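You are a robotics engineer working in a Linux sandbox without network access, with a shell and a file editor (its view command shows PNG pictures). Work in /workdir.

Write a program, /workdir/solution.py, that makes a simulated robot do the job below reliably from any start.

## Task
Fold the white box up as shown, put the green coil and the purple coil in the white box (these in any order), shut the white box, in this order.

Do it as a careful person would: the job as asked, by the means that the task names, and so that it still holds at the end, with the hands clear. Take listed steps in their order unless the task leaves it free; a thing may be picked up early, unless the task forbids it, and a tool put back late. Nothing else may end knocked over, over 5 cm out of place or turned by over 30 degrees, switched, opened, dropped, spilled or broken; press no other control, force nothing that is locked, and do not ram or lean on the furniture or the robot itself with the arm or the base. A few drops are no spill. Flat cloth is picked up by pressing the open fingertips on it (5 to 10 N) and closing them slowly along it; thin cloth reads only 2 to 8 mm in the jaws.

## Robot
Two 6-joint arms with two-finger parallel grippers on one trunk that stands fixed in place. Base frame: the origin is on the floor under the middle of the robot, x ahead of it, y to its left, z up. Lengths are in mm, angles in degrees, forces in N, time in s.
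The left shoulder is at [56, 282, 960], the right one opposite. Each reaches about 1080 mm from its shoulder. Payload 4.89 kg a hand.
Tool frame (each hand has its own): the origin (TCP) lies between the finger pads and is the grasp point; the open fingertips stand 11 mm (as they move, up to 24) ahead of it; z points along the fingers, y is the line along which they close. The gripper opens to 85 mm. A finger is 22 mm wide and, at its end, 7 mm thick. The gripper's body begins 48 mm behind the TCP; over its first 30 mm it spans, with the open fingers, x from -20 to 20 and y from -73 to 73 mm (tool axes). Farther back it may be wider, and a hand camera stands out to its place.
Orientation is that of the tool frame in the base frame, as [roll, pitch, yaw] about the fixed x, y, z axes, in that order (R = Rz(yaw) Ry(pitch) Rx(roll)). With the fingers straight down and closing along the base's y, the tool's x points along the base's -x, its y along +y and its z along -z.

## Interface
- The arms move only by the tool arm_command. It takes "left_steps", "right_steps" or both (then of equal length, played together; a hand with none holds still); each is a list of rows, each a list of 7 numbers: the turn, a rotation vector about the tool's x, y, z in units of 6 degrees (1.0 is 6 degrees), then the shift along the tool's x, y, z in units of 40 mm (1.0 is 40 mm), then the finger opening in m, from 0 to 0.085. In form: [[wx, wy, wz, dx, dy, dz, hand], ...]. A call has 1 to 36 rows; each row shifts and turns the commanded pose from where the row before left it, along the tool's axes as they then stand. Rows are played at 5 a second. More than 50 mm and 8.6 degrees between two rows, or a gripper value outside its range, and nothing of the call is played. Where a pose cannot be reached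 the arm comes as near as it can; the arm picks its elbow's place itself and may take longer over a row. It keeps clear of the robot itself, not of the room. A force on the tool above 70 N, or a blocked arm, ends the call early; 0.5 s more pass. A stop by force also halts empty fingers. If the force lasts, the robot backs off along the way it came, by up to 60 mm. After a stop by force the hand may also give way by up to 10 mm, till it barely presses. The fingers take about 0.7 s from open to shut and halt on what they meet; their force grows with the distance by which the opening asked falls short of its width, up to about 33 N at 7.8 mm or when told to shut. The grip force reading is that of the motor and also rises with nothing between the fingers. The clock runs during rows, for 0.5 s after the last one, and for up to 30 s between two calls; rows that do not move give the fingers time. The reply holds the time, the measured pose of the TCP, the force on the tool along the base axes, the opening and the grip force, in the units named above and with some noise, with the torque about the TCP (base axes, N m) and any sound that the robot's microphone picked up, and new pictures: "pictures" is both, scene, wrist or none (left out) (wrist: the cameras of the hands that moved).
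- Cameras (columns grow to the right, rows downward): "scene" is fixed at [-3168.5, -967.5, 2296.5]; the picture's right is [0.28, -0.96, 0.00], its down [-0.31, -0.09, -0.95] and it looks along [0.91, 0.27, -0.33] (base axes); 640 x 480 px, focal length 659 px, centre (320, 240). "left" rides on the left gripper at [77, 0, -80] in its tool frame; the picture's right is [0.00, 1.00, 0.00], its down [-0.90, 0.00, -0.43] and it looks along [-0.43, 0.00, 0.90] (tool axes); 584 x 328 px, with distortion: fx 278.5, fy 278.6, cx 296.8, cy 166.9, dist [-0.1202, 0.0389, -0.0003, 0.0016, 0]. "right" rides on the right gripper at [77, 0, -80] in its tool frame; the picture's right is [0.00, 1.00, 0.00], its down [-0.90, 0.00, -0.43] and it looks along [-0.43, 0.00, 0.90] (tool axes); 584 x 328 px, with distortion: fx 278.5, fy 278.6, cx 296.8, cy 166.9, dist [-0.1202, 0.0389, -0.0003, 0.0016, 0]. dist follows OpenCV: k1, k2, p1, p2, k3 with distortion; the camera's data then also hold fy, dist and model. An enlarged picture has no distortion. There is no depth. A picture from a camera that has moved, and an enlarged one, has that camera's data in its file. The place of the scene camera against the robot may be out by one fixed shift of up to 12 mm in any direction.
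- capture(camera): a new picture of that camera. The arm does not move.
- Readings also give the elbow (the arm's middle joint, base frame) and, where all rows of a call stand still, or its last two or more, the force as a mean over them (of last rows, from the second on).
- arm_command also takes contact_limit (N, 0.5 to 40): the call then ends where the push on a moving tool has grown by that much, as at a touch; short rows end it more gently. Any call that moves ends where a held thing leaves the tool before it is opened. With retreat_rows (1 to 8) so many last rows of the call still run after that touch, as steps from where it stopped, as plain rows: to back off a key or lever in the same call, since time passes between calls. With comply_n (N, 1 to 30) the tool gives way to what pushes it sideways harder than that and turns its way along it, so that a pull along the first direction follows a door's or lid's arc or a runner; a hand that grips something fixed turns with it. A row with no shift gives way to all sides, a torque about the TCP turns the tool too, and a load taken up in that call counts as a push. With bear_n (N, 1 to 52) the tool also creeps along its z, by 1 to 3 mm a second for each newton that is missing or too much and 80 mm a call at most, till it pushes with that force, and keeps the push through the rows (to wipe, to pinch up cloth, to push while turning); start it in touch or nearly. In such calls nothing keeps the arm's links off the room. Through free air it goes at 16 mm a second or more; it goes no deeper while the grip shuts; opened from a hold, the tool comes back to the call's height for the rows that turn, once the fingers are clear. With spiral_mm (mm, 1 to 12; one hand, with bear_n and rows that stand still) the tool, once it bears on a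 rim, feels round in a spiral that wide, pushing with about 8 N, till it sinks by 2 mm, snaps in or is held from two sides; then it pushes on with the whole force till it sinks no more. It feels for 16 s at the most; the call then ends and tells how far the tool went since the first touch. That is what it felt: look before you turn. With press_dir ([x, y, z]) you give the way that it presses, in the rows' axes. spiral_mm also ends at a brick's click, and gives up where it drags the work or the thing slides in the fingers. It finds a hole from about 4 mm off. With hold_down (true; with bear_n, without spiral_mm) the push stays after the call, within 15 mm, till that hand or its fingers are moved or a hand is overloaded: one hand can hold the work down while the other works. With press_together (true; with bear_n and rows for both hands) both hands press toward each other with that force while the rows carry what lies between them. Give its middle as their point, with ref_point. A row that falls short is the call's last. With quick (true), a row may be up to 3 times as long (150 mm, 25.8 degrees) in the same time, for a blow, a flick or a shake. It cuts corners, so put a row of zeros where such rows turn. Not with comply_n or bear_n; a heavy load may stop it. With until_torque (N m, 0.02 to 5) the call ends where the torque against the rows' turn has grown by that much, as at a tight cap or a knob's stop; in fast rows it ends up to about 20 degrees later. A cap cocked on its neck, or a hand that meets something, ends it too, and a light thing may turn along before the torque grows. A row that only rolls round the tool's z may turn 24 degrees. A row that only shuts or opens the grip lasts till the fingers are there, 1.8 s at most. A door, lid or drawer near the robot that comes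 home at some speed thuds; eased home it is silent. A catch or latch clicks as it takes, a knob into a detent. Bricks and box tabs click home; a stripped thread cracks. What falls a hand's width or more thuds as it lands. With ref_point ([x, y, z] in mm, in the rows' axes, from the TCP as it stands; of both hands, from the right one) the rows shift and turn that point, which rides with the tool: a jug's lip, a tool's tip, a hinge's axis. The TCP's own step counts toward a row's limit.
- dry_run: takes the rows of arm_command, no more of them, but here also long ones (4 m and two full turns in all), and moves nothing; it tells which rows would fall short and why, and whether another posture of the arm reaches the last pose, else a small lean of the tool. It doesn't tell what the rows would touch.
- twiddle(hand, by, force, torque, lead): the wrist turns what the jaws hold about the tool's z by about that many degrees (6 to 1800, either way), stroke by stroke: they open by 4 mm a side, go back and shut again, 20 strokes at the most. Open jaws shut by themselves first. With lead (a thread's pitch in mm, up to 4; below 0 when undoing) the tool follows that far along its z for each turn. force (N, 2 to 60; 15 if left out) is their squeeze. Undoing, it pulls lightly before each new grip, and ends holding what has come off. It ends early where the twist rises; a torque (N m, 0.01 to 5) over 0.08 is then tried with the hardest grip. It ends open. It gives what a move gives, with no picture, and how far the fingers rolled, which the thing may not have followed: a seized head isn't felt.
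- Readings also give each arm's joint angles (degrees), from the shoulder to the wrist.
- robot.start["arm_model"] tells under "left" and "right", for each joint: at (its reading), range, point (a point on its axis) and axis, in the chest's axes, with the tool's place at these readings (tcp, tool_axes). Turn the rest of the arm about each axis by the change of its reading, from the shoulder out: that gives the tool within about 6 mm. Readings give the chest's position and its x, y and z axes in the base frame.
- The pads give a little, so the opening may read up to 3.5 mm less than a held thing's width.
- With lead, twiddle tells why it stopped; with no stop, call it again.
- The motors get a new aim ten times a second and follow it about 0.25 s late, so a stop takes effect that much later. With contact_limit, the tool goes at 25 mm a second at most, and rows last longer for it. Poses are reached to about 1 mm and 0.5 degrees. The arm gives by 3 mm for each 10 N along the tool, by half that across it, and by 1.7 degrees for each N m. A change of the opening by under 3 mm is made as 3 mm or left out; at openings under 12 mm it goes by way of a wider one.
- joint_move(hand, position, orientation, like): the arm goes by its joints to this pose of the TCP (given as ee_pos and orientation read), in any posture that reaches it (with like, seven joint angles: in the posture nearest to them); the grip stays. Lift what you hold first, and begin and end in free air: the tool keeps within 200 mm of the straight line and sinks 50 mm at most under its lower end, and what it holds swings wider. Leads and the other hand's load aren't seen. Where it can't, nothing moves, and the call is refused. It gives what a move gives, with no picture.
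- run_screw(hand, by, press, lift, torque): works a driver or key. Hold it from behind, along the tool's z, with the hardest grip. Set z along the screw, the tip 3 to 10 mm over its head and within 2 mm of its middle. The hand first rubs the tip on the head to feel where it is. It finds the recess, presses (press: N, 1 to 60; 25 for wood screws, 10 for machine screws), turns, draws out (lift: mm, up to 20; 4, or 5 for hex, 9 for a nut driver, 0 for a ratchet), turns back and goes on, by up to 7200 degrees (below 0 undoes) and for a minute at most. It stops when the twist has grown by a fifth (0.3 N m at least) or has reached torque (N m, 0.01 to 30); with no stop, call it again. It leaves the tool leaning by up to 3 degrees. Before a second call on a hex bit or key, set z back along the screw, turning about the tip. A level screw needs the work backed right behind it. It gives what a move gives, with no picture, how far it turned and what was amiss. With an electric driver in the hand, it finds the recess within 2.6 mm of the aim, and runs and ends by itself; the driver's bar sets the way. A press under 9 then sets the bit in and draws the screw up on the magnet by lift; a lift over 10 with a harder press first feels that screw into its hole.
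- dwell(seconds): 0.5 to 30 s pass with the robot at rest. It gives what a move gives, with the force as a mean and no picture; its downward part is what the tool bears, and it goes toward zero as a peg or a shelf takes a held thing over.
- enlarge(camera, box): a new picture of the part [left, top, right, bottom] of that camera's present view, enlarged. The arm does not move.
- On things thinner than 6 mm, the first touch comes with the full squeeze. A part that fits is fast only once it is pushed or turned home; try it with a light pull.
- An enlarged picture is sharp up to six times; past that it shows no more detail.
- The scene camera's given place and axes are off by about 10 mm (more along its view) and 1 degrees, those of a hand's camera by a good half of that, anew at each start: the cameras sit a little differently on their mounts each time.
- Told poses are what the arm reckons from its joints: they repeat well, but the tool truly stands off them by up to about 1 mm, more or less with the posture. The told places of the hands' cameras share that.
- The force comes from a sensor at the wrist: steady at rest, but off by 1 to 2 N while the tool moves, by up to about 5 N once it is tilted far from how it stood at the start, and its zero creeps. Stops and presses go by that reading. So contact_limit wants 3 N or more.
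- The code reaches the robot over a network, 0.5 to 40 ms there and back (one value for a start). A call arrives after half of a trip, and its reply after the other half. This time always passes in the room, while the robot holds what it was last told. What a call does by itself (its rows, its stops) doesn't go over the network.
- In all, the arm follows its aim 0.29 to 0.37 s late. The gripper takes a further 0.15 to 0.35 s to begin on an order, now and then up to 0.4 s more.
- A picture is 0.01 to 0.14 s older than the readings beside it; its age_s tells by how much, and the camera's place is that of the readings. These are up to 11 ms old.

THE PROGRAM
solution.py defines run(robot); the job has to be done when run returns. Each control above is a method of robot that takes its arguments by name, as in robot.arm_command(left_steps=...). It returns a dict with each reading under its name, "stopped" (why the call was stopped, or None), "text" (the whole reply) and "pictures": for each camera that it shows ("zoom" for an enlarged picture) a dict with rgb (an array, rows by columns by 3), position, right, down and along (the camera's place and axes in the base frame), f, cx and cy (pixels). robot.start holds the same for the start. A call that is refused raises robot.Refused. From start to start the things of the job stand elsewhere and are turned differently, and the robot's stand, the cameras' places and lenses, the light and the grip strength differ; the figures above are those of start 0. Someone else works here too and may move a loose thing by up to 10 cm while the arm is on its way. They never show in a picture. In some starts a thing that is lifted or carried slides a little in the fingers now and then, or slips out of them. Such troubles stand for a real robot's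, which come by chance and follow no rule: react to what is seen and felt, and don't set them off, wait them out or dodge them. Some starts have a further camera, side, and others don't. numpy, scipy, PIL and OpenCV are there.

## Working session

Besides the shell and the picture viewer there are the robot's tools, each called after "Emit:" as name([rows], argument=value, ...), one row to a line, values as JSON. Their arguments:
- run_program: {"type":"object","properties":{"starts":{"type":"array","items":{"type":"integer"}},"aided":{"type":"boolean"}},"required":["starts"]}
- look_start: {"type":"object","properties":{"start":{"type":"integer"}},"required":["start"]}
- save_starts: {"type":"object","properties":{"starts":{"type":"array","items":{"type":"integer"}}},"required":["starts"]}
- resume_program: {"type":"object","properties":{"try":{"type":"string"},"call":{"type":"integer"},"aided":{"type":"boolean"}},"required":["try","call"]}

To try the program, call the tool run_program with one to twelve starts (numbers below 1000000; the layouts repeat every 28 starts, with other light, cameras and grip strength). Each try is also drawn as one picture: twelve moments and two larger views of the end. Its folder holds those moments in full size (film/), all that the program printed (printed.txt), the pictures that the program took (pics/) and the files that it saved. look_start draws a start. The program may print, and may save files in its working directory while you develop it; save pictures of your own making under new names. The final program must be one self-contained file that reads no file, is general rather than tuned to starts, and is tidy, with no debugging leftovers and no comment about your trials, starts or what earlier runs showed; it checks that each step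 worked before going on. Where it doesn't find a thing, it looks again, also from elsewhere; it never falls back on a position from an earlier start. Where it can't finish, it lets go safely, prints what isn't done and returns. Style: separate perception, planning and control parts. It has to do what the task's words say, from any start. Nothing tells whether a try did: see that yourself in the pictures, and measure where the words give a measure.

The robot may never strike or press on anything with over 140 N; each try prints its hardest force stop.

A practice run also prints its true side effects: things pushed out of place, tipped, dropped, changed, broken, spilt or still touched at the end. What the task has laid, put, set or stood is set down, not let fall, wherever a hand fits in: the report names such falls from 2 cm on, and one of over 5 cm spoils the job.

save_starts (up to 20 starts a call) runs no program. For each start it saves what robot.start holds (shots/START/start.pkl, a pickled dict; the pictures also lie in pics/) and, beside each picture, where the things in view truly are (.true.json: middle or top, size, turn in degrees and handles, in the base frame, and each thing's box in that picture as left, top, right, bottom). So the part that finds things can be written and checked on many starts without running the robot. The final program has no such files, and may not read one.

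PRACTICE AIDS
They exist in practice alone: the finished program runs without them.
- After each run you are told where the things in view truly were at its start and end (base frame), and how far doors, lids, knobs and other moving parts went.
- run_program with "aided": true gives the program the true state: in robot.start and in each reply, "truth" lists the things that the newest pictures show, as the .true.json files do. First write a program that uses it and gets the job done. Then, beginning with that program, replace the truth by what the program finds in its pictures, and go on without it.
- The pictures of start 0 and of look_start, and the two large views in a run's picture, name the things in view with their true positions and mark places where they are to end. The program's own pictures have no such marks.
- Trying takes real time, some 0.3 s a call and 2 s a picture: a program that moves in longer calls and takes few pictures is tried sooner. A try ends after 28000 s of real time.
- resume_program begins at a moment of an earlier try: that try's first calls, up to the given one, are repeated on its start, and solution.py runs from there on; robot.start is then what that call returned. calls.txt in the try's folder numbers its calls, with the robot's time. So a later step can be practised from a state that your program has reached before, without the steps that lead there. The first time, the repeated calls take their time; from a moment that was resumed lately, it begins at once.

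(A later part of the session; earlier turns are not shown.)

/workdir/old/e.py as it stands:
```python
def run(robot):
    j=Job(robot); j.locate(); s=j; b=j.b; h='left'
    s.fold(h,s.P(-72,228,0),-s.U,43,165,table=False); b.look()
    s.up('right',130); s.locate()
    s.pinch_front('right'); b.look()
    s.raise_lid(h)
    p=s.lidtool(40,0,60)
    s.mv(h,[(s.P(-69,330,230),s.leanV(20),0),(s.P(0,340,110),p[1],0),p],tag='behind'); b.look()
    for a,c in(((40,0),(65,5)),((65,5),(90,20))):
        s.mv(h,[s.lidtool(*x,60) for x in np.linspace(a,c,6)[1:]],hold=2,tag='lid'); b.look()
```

```bash
cd /workdir && ls -la . src dev old && wc -l src/* dev/* old/* && cat mk.sh last.sh
```

```text
.:
total 80
drwxr-xr-x 10 agent agent  4096 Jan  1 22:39 .
drwxr-xr-x 22 root  root   4096 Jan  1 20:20 ..
drwxr-xr-x  2 agent agent  4096 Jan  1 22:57 __pycache__
drwxr-xr-x  2 agent agent  4096 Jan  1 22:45 dev
-rwxr-xr-x  1 agent agent   137 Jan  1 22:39 last.sh
-rwxr-xr-x  1 agent agent   128 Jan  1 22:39 mk.sh
drwxr-xr-x  2 agent agent  4096 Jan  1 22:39 old
drwxr-xr-x  2 agent agent  4096 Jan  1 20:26 pics
drwxr-xr-x 44 agent agent  4096 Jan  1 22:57 runs
-rw-r--r--  1 agent agent   710 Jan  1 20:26 sheet.py
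drwxr-xr-x 30 agent agent  4096 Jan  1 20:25 shots
-rw-r--r--  1 agent agent 23477 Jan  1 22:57 solution.py
drwxr-xr-x  2 agent agent  4096 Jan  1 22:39 src
drwxr-xr-x  3 agent agent  4096 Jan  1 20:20 start0

dev:
total 32
drwxr-xr-x  2 agent agent 4096 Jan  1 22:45 .
drwxr-xr-x 10 agent agent 4096 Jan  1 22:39 ..
-rw-r--r--  1 agent agent 2311 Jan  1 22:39 clear.py
-rw-r--r--  1 agent agent 2265 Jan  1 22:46 debug.py
-rw-r--r--  1 agent agent 1358 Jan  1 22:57 e.py
-rw-r--r--  1 agent agent 3449 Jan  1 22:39 model.py
-rw-r--r--  1 agent agent  439 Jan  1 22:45 off.py
-rw-r--r--  1 agent agent 1209 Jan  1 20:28 top.py

old:
total 36
drwxr-xr-x  2 agent agent  4096 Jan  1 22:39 .
drwxr-xr-x 10 agent agent  4096 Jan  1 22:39 ..
-rw-r--r--  1 agent agent   485 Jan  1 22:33 e.py
-rw-r--r--  1 agent agent  8245 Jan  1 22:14 lib.py
-rw-r--r--  1 agent agent 10161 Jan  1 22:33 sk.py

src:
total 28
drwxr-xr-x  2 agent agent 4096 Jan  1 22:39 .
drwxr-xr-x 10 agent agent 4096 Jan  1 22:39 ..
-rw-r--r--  1 agent agent 3018 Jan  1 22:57 a_geometry.py
-rw-r--r--  1 agent agent 5242 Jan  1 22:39 b_control.py
-rw-r--r--  1 agent agent 5834 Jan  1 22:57 d_skills.py
  100 src/a_geometry.py
  126 src/b_control.py
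  117 src/d_skills.py
   40 dev/clear.py
   40 dev/debug.py
   20 dev/e.py
    1 dev/model.py
    7 dev/off.py
   23 dev/top.py
   10 old/e.py
   76 old/lib.py
  181 old/sk.py
  741 total
#!/bin/bash
cat src/*.py dev/model.py dev/clear.py dev/debug.py ${1:-dev/e.py} > solution.py; python3 -m py_compile solution.py
#!/bin/bash
d=$(ls -d runs/* | sort -V | tail -1); echo $d; grep -vE "^(rise|set_grip|${2:-zzz}):.*\] *$" $d/log.txt | cut -c1-${1:-170}
```

```bash
cd /workdir && cat src/a_geometry.py src/b_control.py
```

```text
"""Fold a mailer box from its flat blank, put two coils in it and shut it.

Parts: geometry (box and hand), control (arm motion), perception (pictures),
skills (single handgrips) and the plan that strings them together.
Lengths are in mm, angles in degrees, forces in N.
"""
import re
from collections import namedtuple

import cv2
import numpy as np
from scipy.optimize import least_squares
from scipy.spatial.transform import Rotation

# ---------------------------------------------------------------- geometry

X, Y, Z = np.eye(3)
Pose = namedtuple("Pose", "p R grip")


class Failure(Exception):
    """A step that did not work."""


def vec(*values):
    return np.array(values, float)


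def unit(v):
    return v / np.linalg.norm(v)


def sin(degrees):
    return np.sin(np.radians(degrees))


def cos(degrees):
    return np.cos(np.radians(degrees))


def turn(axis, degrees):
    return Rotation.from_rotvec(unit(axis) * np.radians(degrees)).as_matrix()


def tool_axes(along, camera_side):
    """Tool axes with the fingers along one direction and the camera toward another."""
    z = unit(along)
    x = unit(camera_side - (camera_side @ z) * z)
    return np.column_stack([x, np.cross(z, x), z])


def leaning(toward, degrees):
    """Direction of the fingers of a hand that leans from the upright toward a side."""
    return -Z * cos(degrees) - unit(toward) * sin(degrees)


def finger_reach(grip):
    """How far the fingertips stand ahead of the TCP at an opening."""
    return 11 + 57.15 * (np.sqrt(1 - (grip / 114.3 - 0.0924) ** 2) - 0.759)


def tips_at(point, R, grip=0):
    """The pose that puts the middle between the fingertips on a point."""
    return Pose(point - R[:, 2] * finger_reach(grip), R, grip)


def shifted(pose, by, grip=None):
    return Pose(pose.p + by, pose.R, pose.grip if grip is None else grip)


# Outline of the shut fingers in tool axes, from the middle of their tips.
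FINGER_HULL = np.array([(sx * x, sy * y, -z) for sx in (1, -1) for sy in (1, -1) for z in range(0, 37, 2)
                        for x, y in ((11, 6.5), (8, np.interp(z, [0, 4, 8.5, 30], [6.5, 11, 13, 13.5])))])


def touching(point, normal, R):
    """The pose in which the shut fingers touch a face at a point, from the side of its normal."""
    hull = FINGER_HULL @ R.T
    depth = hull @ normal
    nearest = hull[depth < depth.min() + 0.2]
    reach = nearest @ R[:, 2]
    return tips_at(point - nearest[reach > reach.max() - 0.1].mean(axis=0), R)


class BoxFrame:
    """The box on the table: origin under the base's middle, v toward the lid, w up.

    The box is symmetric, so u is always taken away from the robot.
    """

    def __init__(self, x, y, z, yaw):
        self.origin, self.yaw = vec(x, y, z), yaw
        self.V = vec(-sin(yaw), cos(yaw), 0)
        self.U = vec(cos(yaw), sin(yaw), 0) * (1 if cos(yaw) > 0 else -1)

    def way(self, u, v, w=0):
        return u * self.U + v * self.V + w * Z

    def at(self, u, v, w=0):
        return self.origin + self.way(u, v, w)

# ----------------------------------------------------------------- control

HANDS = ("left", "right")
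ROWS_PER_CALL = 36


class Arms:
    """Moves the hands along paths of base-frame poses and keeps the latest readings."""

    def __init__(self, robot):
        self.robot = robot
        self.readings = robot.start
        self.aim = {hand: self.pose(hand) for hand in HANDS}
        self.sounds = ""

    def pose(self, hand):
        R = Rotation.from_euler("xyz", self.readings[hand + "_orientation"], degrees=True).as_matrix()
        return Pose(vec(*self.readings[hand + "_ee_pos"]), R, self.opening(hand))

    def opening(self, hand):
        return float(np.clip(self.readings[hand + "_opening"], 0, 85))

    def force(self, hand):
        return vec(*self.readings.get(hand + "_mean force", self.readings[hand + "_wrist_force"]))

    def resync(self, hand):
        """Takes the measured pose as the commanded one, as it is in free air or after a stop."""
        self.aim[hand] = self.pose(hand)._replace(grip=self.aim[hand].grip)

    def wait(self, seconds):
        self.note(self.robot.dwell(seconds=seconds))

    def note(self, reply):
        self.readings = reply
        self.sounds += " " + str(reply.get("heard") or "")

    @staticmethod
    def subdivide(start, path, step, swing):
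        """The path cut into steps of at most so many mm and degrees."""
        poses = []
        for goal in path:
            rotation = Rotation.from_matrix(start.R.T @ goal.R).as_rotvec()
            size = max(np.linalg.norm(goal.p - start.p) / step, np.degrees(np.linalg.norm(rotation)) / swing)
            count = max(1, int(np.ceil(size - 1e-6)))
            for t in np.arange(1, count + 1) / count:
                poses.append(Pose(start.p + t * (goal.p - start.p),
                                  start.R @ Rotation.from_rotvec(t * rotation).as_matrix(), goal.grip))
            start = goal
        return poses

    @staticmethod
    def rows(start, poses):
        rows = []
        for pose in poses:
            rotation = np.degrees(Rotation.from_matrix(start.R.T @ pose.R).as_rotvec()) / 6
            shift = start.R.T @ (pose.p - start.p) / 40
            rows.append([float(x) for x in (*rotation, *shift, np.clip(pose.grip, 0, 85) / 1000)])
            start = pose
        return rows

    def move(self, hand, *path, step=30, swing=6, settle=0, **options):
        """Follows the path. Returns why it was stopped, or None.

        The robot also stops when it believes that a held thing has left the fingers,
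        which card sliding along them sets off; the rest of the path is then played on.
        """
        poses = self.subdivide(self.aim[hand], path, step, swing)
        poses += [poses[-1]] * settle
        for _ in range(20):
            part = poses[:ROWS_PER_CALL]
            self.note(self.robot.arm_command(**{hand + "_steps": self.rows(self.aim[hand], part)}, **options))
            self.aim[hand] = part[-1]
            stopped, done = self.readings["stopped"], len(part)
            if stopped:
                for each in HANDS:
                    self.resync(each)
                if "held thing" not in stopped:
                    return stopped
                row = re.search(r"row (\d+)", stopped)
                done = min(int(row.group(1)), len(poses) - 1) if row else 0
            poses = self.subdivide(self.aim[hand], poses[done:], 45, 8)
            if not poses:
                return None
        raise Failure(f"the {hand} hand keeps being stopped")

    def go(self, hand, *path, **options):
        """A move that must not be stopped."""
        stopped = self.move(hand, *path, **options)
        if stopped:
            raise Failure(f"the {hand} hand was stopped: {stopped}")

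    def arrive(self, hand, *path, **options):
        """A move through free air whose end is checked and trimmed."""
        self.go(hand, *path, **options)
        goal = path[-1]
        for _ in range(3):
            pose = self.pose(hand)
            error = np.linalg.norm(pose.p - goal.p) + 100 * Rotation.from_matrix(pose.R.T @ goal.R).magnitude()
            if error < 2.5:
                return
            self.resync(hand)
            self.go(hand, goal, settle=2)
        if error > 8:
            raise Failure(f"the {hand} hand cannot reach {np.round(goal.p)}")

    def set_grip(self, hand, grip):
        self.go(hand, self.aim[hand]._replace(grip=grip), settle=3)

    def press(self, hand, newtons, *path, keep=False, **options):
        """Bears down with a force, on the spot or along a path; with keep, the push stays on."""
        aim = self.aim[hand]
        options.setdefault("settle", 0 if path else 7)
        if keep:
            options["hold_down"] = True
        self.go(hand, *(path or [aim]), bear_n=newtons, press_dir=[float(x) for x in aim.R.T @ -Z], **options)
        self.resync(hand)

    def rise(self, hand, height):
        """Lifts the hand straight up till its TCP is at least at a height."""
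        for _ in range(2):
            self.resync(hand)
            missing = height - self.aim[hand].p[2]
            if missing > 5:
                self.go(hand, shifted(self.aim[hand], missing * Z))
        self.resync(hand)
```

```bash
cd /workdir && cat src/d_skills.py dev/e.py dev/debug.py
```

```text
# ------------------------------------------------------------------ skills

CLEAR = 120  # TCP height over the table at which a hand passes over the open box


class Skills:
    """Single handgrips on the box, whose present place is self.box."""

    def __init__(self, arms):
        self.arms, self.box = arms, None

    def lift_clear(self, hand, height=CLEAR):
        self.arms.rise(hand, self.box.origin[2] + height)

    def come_down(self, hand, pose, height=CLEAR, **options):
        """Rises, crosses over at a safe height and comes straight down to a pose."""
        self.lift_clear(hand, height)
        above = shifted(pose, max(0, self.box.origin[2] + height - pose.p[2]) * Z)
        self.arms.arrive(hand, above)
        self.arms.go(hand, pose, **options)

    def hold_down(self, hand, point, R, newtons=35):
        """Pins the card to the table with the shut fingers."""
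        self.come_down(hand, tips_at(point + 14 * Z, R))
        self.arms.press(hand, newtons, keep=True)

    def fold(self, hand, hinge, outward, length, angle, R, on_table=True, force=10):
        """Folds a flat panel over: lifts its edge by friction, pushes it on and lets the crease set."""
        arms, lead = self.arms, abs((FINGER_HULL[0] @ R.T) @ outward)
        beside = lambda gap, w: tips_at(hinge + outward * (gap + lead) + w * Z, R)
        self.come_down(hand, beside(length + 8, 6))
        if on_table:
            arms.move(hand, beside(length + 8, -6), contact_limit=4, step=1.5)
        else:
            arms.go(hand, beside(length + 8, -3), settle=2)
        zero, advance = arms.force(hand) @ outward, 9
        for _ in range(8):
            arms.go(hand, shifted(arms.aim[hand], -advance * outward), step=2.5, settle=2)
            squeeze = arms.force(hand) @ outward - zero
            if squeeze > force - 1.5:
                break
            advance = (force - squeeze) / 2.5 if squeeze > 2.5 else 4
        else:
            raise Failure("no card edge where one should be")
        start, edge = arms.aim[hand], arms.pose(hand).p
        give = (edge - start.p) @ outward
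        hinge = hinge + outward * ((edge + R[:, 2] * finger_reach(0) - hinge) @ outward - lead - length)
        radius, lever = length - give - 1, length - 10
        lift = [shifted(start, outward * (radius * cos(a) - radius - 1) + Z * radius * sin(a)) for a in range(4, 49, 4)]
        level = lift[-1].p[2] + R[2, 2] * finger_reach(0) - hinge[2]

        def pushing(a):
            if a <= 90:
                return beside(length * cos(a) + 1.5 * sin(a), max(level, length * sin(a) - 8.5))
            return beside(lever * cos(a) + 1.5 * sin(a), 1.5 + lever * sin(a) - 1.5 * cos(a))

        arms.go(hand, *lift, *map(pushing, np.linspace(62, angle, 14)))
        arms.wait(8)
        peek(arms, 'max')
        arms.go(hand, *map(pushing, np.linspace(angle, 75, 8)))
        self.lift_clear(hand)

    def clamp_front(self, hand):
        """Grips the finished front wall with the hand leaning toward the robot."""
        box = self.box
        R = tool_axes(leaning(-box.U, 50), -box.U - Z)
        self.come_down(hand, tips_at(box.at(-28, -73.1, 33), R)._replace(grip=30), 90)
        self.arms.set_grip(hand, 0)

    def on_lid(self, wall, lid, along, inward, u=0):
        """A point on the lid when the back wall and the lid are folded by these angles."""
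        box = self.box
        way = lambda a: box.way(0, cos(a), sin(a))
        return box.at(u, 76.5, 1.5) + 51.2 * way(wall) + along * way(wall + lid) + inward * way(wall + lid + 90)

    def raise_lid(self, hand):
        """Stands the back wall and the lid up by the far wing and lets the crease set."""
        arms, box = self.arms, self.box

        def holding(wall, grip=0, back=0):
            lengthwise, inward = box.way(0, cos(wall), sin(wall)), box.way(0, -sin(wall), cos(wall))
            wing = inward * cos(7) - box.U * sin(7)
            R = tool_axes(-wing * cos(50) - lengthwise * sin(50), lengthwise)
            return Pose(self.on_lid(wall, 0, 85, 0, 72) + 22 * wing - R[:, 2] * (12 + back), R, grip)

        self.come_down(hand, holding(0, 26, 50))
        arms.go(hand, holding(0, 26))
        arms.set_grip(hand, 0); peek(arms)
        arms.go(hand, *map(holding, np.linspace(6, 90, 15))); peek(arms)
        arms.wait(6)
        arms.go(hand, *map(holding, np.linspace(84, 48, 7)))
        arms.set_grip(hand, 26)
        arms.go(hand, holding(48, 26, 70)); peek(arms)

    def behind_lid(self, point, lean, grip=0):
        """The hand leaning back, with the tip of its front finger's pad on a point."""
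        box = self.box
        R = tool_axes(leaning(box.V, lean), -box.U)
        return tips_at(point + grip / 2 * box.way(0, cos(lean), -sin(lean)), R, grip)

    def pushing_lid(self, wall, lid, along, lean, grip=0):
        """The front finger against the outside of the lid, or against its free end while it leans far back."""
        slope = 180 - wall - lid - lean
        if slope > 90:
            R = self.behind_lid(self.box.origin, lean).R
            back = self.box.way(0, cos(lean), -sin(lean))
            return self.behind_lid(self.on_lid(wall, lid, 143, 0) + (143 - along) * R[:, 2] + 14.5 * back, lean)
        bulge = max(y * sin(slope) - z * cos(slope) for y, z in ((0, 0), (6.5, 0), (11, 4), (13, 8.5)))
        return self.behind_lid(self.on_lid(wall, lid, along, -1.5 - bulge), lean, grip)

    def straddling(self, lid, back=0):
        """The open hand with one fingertip behind the back wall and the other on the lid."""
        slope, grip = 90 - lid, 70
        lean = slope + np.degrees(np.arcsin((1.5 - 2.5 * sin(slope) + 14 * cos(slope)) / grip))
        stop = self.box.at(0, 79 + back, 38.7)
        return self.behind_lid(stop - grip * self.box.way(0, cos(lean), -sin(lean)), lean, grip)
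def run(robot):
    arms=Arms(robot); s=Skills(arms); B=s.box=peek(arms); h='left'
    DOWN=tool_axes(-Z,-X)
    s.lift_clear(h,150); arms.go(h,Pose(B.at(0,330,150),DOWN,0))
    Rh=tool_axes(leaning(-B.V,30),-B.V-Z)
    s.hold_down('right',B.at(0,150,3),Rh); B=s.box=peek(arms)
    s.fold(h,B.at(0,270.5),B.V,42.5,122,tool_axes(-Z,B.V)); B=s.box=peek(arms)
    s.fold(h,B.at(72,222),B.U,43,165,DOWN); B=s.box=peek(arms)
    s.fold(h,B.at(-72,222),-B.U,43,165,DOWN,on_table=False); B=s.box=peek(arms)
    arms.go(h,Pose(B.at(0,330,150),DOWN,0))
    s.lift_clear('right',150); B=s.box=peek(arms)
    s.clamp_front('right'); s.raise_lid(h); B=s.box=peek(arms)
    s.come_down(h,s.pushing_lid(28,0,124,25),210); peek(arms)
    W=[(28,0,124,25),(60,3,124,25),(85,8,124,25),(90,35,124,25),(90,52,124,25)]
    arms.go(h,*[s.pushing_lid(*x) for a,c in zip(W,W[1:]) for x in np.linspace(a,c,6)[1:]],settle=2); peek(arms)
    arms.go(h,s.pushing_lid(90,52,54,25),step=10); peek(arms)
    arms.go(h,*[s.pushing_lid(90,52,54,25,g) for g in np.linspace(7,70,10)],settle=3); peek(arms)
    arms.go(h,s.pushing_lid(90,52,56,38,70),s.straddling(52),settle=2); peek(arms)
    arms.set_grip('right',30); a=arms.aim['right']; arms.go('right',shifted(a,-70*a.R[:,2]),shifted(a,-70*a.R[:,2]-100*B.V)); peek(arms)
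    arms.go(h,*map(s.straddling,(58,64,70)),settle=2); peek(arms)

import json, pickle, sys
LOG=open('log.txt','w')
def log(*a): print(*a,file=LOG); LOG.flush()
def f1(v): return '['+','.join('%.1f'%x for x in v)+']'
A=vec; rot=turn; Rot=Rotation
def frame(z,y):
    z=unit(z); y=unit(y-(y@z)*z); return np.column_stack([np.cross(y,z),y,z])
TH={}
def take(r):
    for t in r.get('truth') or []: TH[t['name']]=t
_move=Arms.move; _init=Arms.__init__; KIN={}
def dinit(s,robot):
    _init(s,robot); m=robot.start.get('arm_model') or pickle.loads(bytes.fromhex(MODEL))
    for h in HANDS: KIN[h]=Kin(m[h],vec(0,0,960))
    take(robot.start)
def caller():
    f=sys._getframe(2)
    while f.f_code.co_name in('go','arrive','dmove'): f=f.f_back
    return '%s:%d'%(f.f_code.co_name,f.f_lineno)
NCALL=[0]; ABORT=[True]
def dmove(s,hand,*path,**k):
    tag=caller(); other=HANDS[hand=='left']; o=s.pose(other); So=KIN[other].spheres(o.p,o.R,o.grip)[0]; worst=1e9; miss=0; wall=0
    P=s.subdivide(s.aim[hand],path,k.get('step',30),k.get('swing',6))
    for q in P[::2]+P[-1:]:
        S,e=KIN[hand].spheres(q.p,q.R,q.grip); worst=min(worst,gap(S,So)[0]); miss=max(miss,e); wall=max(wall,abs(KIN[hand].fk(KIN[hand].q)[2][2:,1]).max())
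    if worst<20 or miss>2 or wall>640: log('   !! gap %.0f miss %.0f wall %.0f'%(worst,miss,wall),tag)
    if worst<0 and ABORT[0]: raise SystemExit
    n=len(s.sounds); st=_move(s,hand,*path,**k); take(s.readings); p=s.pose(hand)
    log(tag,'t=%.0f'%s.readings['time'],hand[0].upper(),'p'+f1(p.p),'e'+f1(p.p-s.aim[hand].p),'F'+f1(s.force(hand)),'o%.1f'%p.grip,'| oF'+f1(s.force(other)),(st or '')[:60],s.sounds[n:].strip())
    return st
Arms.move=dmove; Arms.__init__=dinit
def peek(arms,tag='',cam='scene',only=None):
    r=arms.robot.capture(camera=cam); take(r); b=TH.get('white box')
    if not b: return
    ab=lambda n:''.join(w[0] for w in n.split()[2:]).replace('l','L',1) if n.endswith(' lid') else ''.join(w[0] for w in n.split()[2:])
    an={ab(t['name']):t['now'] for t in r.get('truth') or [] if 'now' in t}
    order=(only or 'ls rs lfe rfe lbe rbe fw wt iw bw L llw rlw lf').split()
    log('  LOOK',tag,'%d,%d,%d y%d t%d'%(*b.get('centre'),b.get('yaw'),b.get('tilt')),' '.join('%s%.0f'%(k,an[k]) for k in order if abs(an.get(k,0))>2))
    return BoxFrame(*b['centre'][:2],740,b['yaw'])
```

```bash
cd /workdir && cat runs/044_start2/log.txt | cut -c1-190
```

```text
  LOOK  674,80,742 y-1 t0 ls91 rs91 lbe84 rbe83 fw90 wt93 iw86
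rise:225 t=306 L p[671.4,12.0,889.9] e[-0.1,0.3,-0.1] F[0.5,0.3,0.1] o0.0 | oF[-0.1,0.4,0.2]  
run:428 t=310 L p[680.4,410.1,889.6] e[0.6,0.2,-0.4] F[0.0,0.2,0.4] o0.0 | oF[0.1,-0.1,0.1]  
come_down:246 t=314 R p[675.4,218.2,859.7] e[-1.0,0.5,-0.3] F[-0.3,-1.5,-0.9] o0.0 | oF[0.3,0.2,0.3]  
come_down:247 t=316 R p[676.2,217.5,778.2] e[-0.2,-0.2,-0.0] F[-0.2,-1.6,-0.3] o0.0 | oF[0.1,0.1,0.4]  
press:216 t=318 R p[676.3,217.8,768.5] e[-0.1,0.1,-9.7] F[-6.6,-5.1,22.3] o0.0 | oF[0.1,0.1,0.4]  
  LOOK  674,80,742 y-1 t0 ls91 rs91 lbe84 rbe83 fw90 wt93 iw86
come_down:246 t=323 L p[680.2,411.9,859.2] e[0.4,-0.0,-0.8] F[0.5,0.3,0.9] o0.0 | oF[-9.8,-6.5,34.0]  
come_down:247 t=324 L p[680.4,411.6,770.3] e[0.6,-0.3,-0.2] F[0.6,0.5,0.7] o0.0 | oF[-9.6,-6.3,34.7]  
fold:260 t=326 L p[680.6,411.4,764.9] e[0.0,0.0,0.0] F[0.0,0.8,2.0] o0.0 | oF[-9.2,-6.5,33.9] stopped in row 6 (left hand): the force on the tool changed  
fold:265 t=328 L p[680.6,404.4,765.0] e[0.2,2.0,0.1] F[0.0,4.2,1.1] o0.0 | oF[-9.5,-6.4,34.2]  
fold:265 t=329 L p[680.6,404.2,765.0] e[0.2,4.5,0.1] F[0.2,9.8,1.0] o0.0 | oF[-9.5,-6.6,34.2]  
fold:284 t=335 L p[678.5,347.1,794.9] e[-0.1,1.3,0.5] F[0.5,2.2,3.1] o0.0 | oF[-9.3,-6.4,33.9]  
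  LOOK max 674,80,742 y-1 t0 ls91 rs91 lbe84 rbe83 fw90 wt93 iw86 lf119
fold:287 t=346 L p[678.9,374.6,796.6] e[-0.2,0.4,-0.5] F[0.2,0.3,0.5] o0.0 | oF[-8.9,-6.1,33.8]  
rise:225 t=347 L p[678.4,375.3,859.9] e[-0.5,0.7,-0.1] F[0.5,0.6,0.2] o0.0 | oF[-8.6,-5.8,33.8]  
  LOOK  674,80,742 y-1 t0 ls91 rs91 lbe84 rbe83 fw90 wt93 iw86 lf70
come_down:246 t=351 L p[811.9,299.1,860.8] e[-0.1,-0.5,0.8] F[0.3,0.6,0.5] o0.0 | oF[-8.6,-6.0,34.0]  
come_down:247 t=353 L p[811.8,298.7,771.0] e[-0.2,-0.9,0.5] F[0.0,0.2,0.2] o0.0 | oF[-8.9,-6.4,34.4]  
fold:260 t=355 L p[812.5,298.8,765.0] e[0.0,0.0,0.0] F[0.1,1.0,1.6] o0.0 | oF[-8.7,-5.9,34.4] stopped in row 7 (left hand): the force on the tool changed  
fold:265 t=357 L p[805.4,298.9,765.8] e[1.9,-0.1,0.8] F[6.7,-0.1,-0.1] o0.0 | oF[-9.0,-6.0,34.3]  
fold:265 t=358 L p[805.2,299.1,765.9] e[3.0,0.1,0.9] F[10.3,-0.1,0.2] o0.0 | oF[-9.1,-5.9,34.2]  
fold:284 t=364 L p[730.8,300.7,776.2] e[0.1,-0.3,0.2] F[0.4,0.8,0.6] o0.0 | oF[-8.1,-4.9,34.0]  
  LOOK max 675,80,742 y-1 t0 ls91 rs91 lbe84 rbe83 fw90 wt93 iw86 lf70
fold:287 t=375 L p[774.6,300.2,797.9] e[-0.2,-0.1,0.3] F[0.3,0.6,0.4] o0.0 | oF[-8.5,-4.8,33.8]  
rise:225 t=376 L p[774.4,299.9,859.4] e[-0.2,-0.3,-0.6] F[0.3,0.6,0.2] o0.0 | oF[-8.3,-4.7,33.7]  
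  LOOK  675,80,742 y-1 t0 ls91 rs91 lbe84 rbe83 fw90 wt93 iw86 lf70
come_down:246 t=378 L p[544.8,305.6,860.0] e[0.0,1.3,0.0] F[0.6,0.8,0.5] o0.0 | oF[-7.6,-4.7,33.3]  
come_down:247 t=380 L p[545.0,305.6,771.3] e[0.2,1.3,0.8] F[0.4,0.9,0.7] o0.0 | oF[-8.3,-4.9,34.2]  
fold:262 t=381 L p[544.8,305.0,761.2] e[0.0,0.7,-0.3] F[0.2,0.7,0.5] o0.0 | oF[-8.0,-4.6,33.8]  
fold:265 t=383 L p[553.3,305.1,761.5] e[-0.5,1.0,-0.0] F[-1.6,1.6,0.4] o0.0 | oF[-7.9,-4.5,33.7]  
fold:265 t=384 L p[554.9,305.7,761.3] e[-2.9,1.6,-0.2] F[-8.8,2.6,1.6] o0.0 | oF[-5.1,-3.5,33.2]  
fold:284 t=390 L p[629.5,303.7,777.6] e[0.2,0.9,1.6] F[-0.8,-0.2,4.2] o0.0 | oF[-1.2,-2.9,34.1]  
  LOOK max 676,80,742 y-2 t0 ls91 rs91 lbe84 rbe83 fw90 wt93 iw86 llw162
fold:287 t=401 L p[585.5,305.3,797.3] e[0.2,1.7,-0.3] F[0.6,0.6,0.9] o0.0 | oF[-0.9,-2.5,34.3]  
rise:225 t=402 L p[585.7,305.0,860.7] e[0.2,-0.3,0.7] F[-0.1,1.0,0.3] o0.0 | oF[-0.8,-3.0,34.3]  
  LOOK  676,80,742 y-2 t0 ls91 rs91 lbe84 rbe83 fw90 wt93 iw86 llw97 lf70
run:434 t=404 L p[686.7,409.9,889.7] e[-0.8,0.1,-0.3] F[0.1,0.9,0.1] o0.0 | oF[-1.3,-3.1,34.4]  
rise:225 t=406 R p[677.5,219.5,870.0] e[-1.2,1.3,-20.0] F[-0.4,-1.2,-1.0] o0.0 | oF[-0.2,0.6,0.2]  
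rise:225 t=407 R p[677.3,219.6,889.4] e[-0.2,0.1,-0.6] F[-0.3,-1.9,-1.0] o0.0 | oF[-0.4,0.8,0.7]  
  LOOK  675,80,742 y-2 t0 ls91 rs91 lbe84 rbe83 fw90 wt93 iw86 llw97 lf70
come_down:246 t=411 R p[625.9,8.5,830.9] e[0.2,-0.1,0.9] F[-0.8,2.4,1.2] o29.9 | oF[-0.4,1.0,0.6]  
come_down:247 t=412 R p[625.9,8.4,789.7] e[0.2,-0.2,0.9] F[-0.7,1.9,1.9] o29.9 | oF[-0.2,0.8,0.3]  
set_grip:208 t=414 R p[626.0,8.4,789.4] e[0.3,-0.2,0.6] F[-0.7,2.0,1.7] o9.7 | oF[-0.1,0.8,0.4]  
come_down:246 t=419 L p[748.1,338.6,861.5] e[-0.4,0.8,1.5] F[0.8,-0.1,-1.4] o26.0 | oF[-0.8,2.2,1.5]  
come_down:246 t=420 L p[748.9,337.2,859.7] e[0.4,-0.6,-0.3] F[1.2,-0.2,-1.4] o26.0 | oF[-0.7,2.2,1.4]  
come_down:247 t=422 L p[748.2,337.3,802.6] e[-0.3,-0.5,-0.3] F[1.3,-0.2,-1.5] o26.0 | oF[-0.5,2.2,2.1]  
raise_lid:314 t=423 L p[750.3,299.3,771.1] e[-0.8,-0.1,0.1] F[1.3,0.3,-1.4] o26.0 | oF[-0.6,2.7,1.5]  
set_grip:208 t=424 L p[750.3,299.3,771.0] e[-0.8,-0.1,0.0] F[1.2,0.0,-1.3] o0.0 | oF[-0.9,2.4,1.1]  
  LOOK  676,81,742 y-2 t0 ls91 rs91 lbe84 rbe83 fw90 wt93 iw88 llw97 lf70
raise_lid:316 t=428 L p[743.8,123.8,885.4] e[-1.2,-0.8,-1.5] F[0.7,0.6,2.4] o0.0 | oF[-0.6,2.4,0.9]  
  LOOK  676,80,742 y-2 t0 ls91 rs91 lbe84 rbe83 fw90 wt93 iw88 llw97
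raise_lid:318 t=437 L p[747.7,228.1,868.8] e[-0.9,-1.3,-0.5] F[0.3,0.7,0.7] o0.0 | oF[-0.7,1.7,1.7]  
set_grip:208 t=439 L p[747.7,228.9,868.7] e[-0.9,-0.5,-0.6] F[0.3,0.7,0.5] o26.0 | oF[-0.7,2.2,1.2]  
raise_lid:320 t=440 L p[742.3,231.4,938.1] e[-1.0,-0.9,-0.9] F[0.0,0.7,0.3] o26.0 | oF[-1.0,2.3,1.3]  
  LOOK  676,80,742 y-2 t0 ls91 rs91 lbe84 rbe83 fw90 wt93 iw88 llw97 lf70
  LOOK  676,80,742 y-2 t0 ls91 rs91 lbe84 rbe83 fw90 wt93 iw88 llw97 lf70
rise:225 t=441 L p[742.2,231.1,950.5] e[-0.1,-0.3,0.5] F[0.3,0.9,0.1] o26.0 | oF[-1.0,2.4,1.5]  
come_down:246 t=446 L p[685.2,343.9,949.8] e[0.0,0.6,-0.2] F[0.4,0.6,-1.0] o0.0 | oF[-1.2,1.9,1.2]  
come_down:247 t=447 L p[685.4,344.2,831.7] e[0.2,0.9,0.1] F[0.3,0.7,-0.8] o0.0 | oF[-0.8,1.9,0.9]  
  LOOK  676,80,742 y-2 t0 ls91 rs91 lbe84 rbe83 fw90 wt93 iw88 llw97 lf70
run:439 t=452 L p[674.9,71.6,893.3] e[-0.8,0.6,-0.3] F[0.4,0.8,-0.7] o0.0 | oF[-0.9,2.2,1.3]  
  LOOK  676,80,742 y-2 t0 ls91 rs91 lbe84 rbe83 fw90 wt93 iw88 llw97 lf70
run:440 t=454 L p[677.3,126.4,850.4] e[-0.3,0.3,-0.1] F[0.3,0.8,-0.6] o0.0 | oF[-0.8,2.3,1.0]  
  LOOK  676,80,742 y-2 t0 ls91 rs91 lbe84 rbe83 fw90 wt92 iw88 llw97 lf70
run:441 t=458 L p[678.5,154.9,828.0] e[-0.1,0.5,-0.4] F[0.4,0.7,-0.6] o69.9 | oF[-0.8,2.1,1.1]  
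  LOOK  676,80,742 y-2 t0 ls91 rs91 lbe84 rbe83 fw90 wt92 iw88 llw97 lf70
run:442 t=460 L p[678.0,147.3,815.4] e[-0.3,0.2,-0.1] F[1.0,-0.0,-1.2] o69.9 | oF[-1.0,2.2,0.9]  
  LOOK  676,81,742 y-2 t0 ls91 rs91 lbe84 rbe83 fw90 wt92 iw88 llw97 lf70
set_grip:208 t=462 R p[626.0,8.6,789.5] e[0.3,0.0,0.7] F[-1.1,2.1,0.8] o30.4 | oF[1.0,0.0,-1.4]  
run:443 t=464 R p[569.3,-89.4,834.2] e[0.7,0.1,0.4] F[-1.0,2.2,1.1] o30.4 | oF[1.1,0.1,-1.5]  
  LOOK  676,80,742 y-2 t0 ls91 rs91 lbe84 rbe83 fw90 wt91 iw88 llw97 lf70
run:444 t=466 L p[678.2,137.9,811.1] e[0.2,0.3,0.1] F[0.6,0.9,-1.2] o69.9 | oF[-0.9,2.5,1.2]  
  LOOK  676,80,742 y-2 t0 ls91 rs91 lbe84 rbe83 fw90 wt91 iw88 llw97 lf70
```

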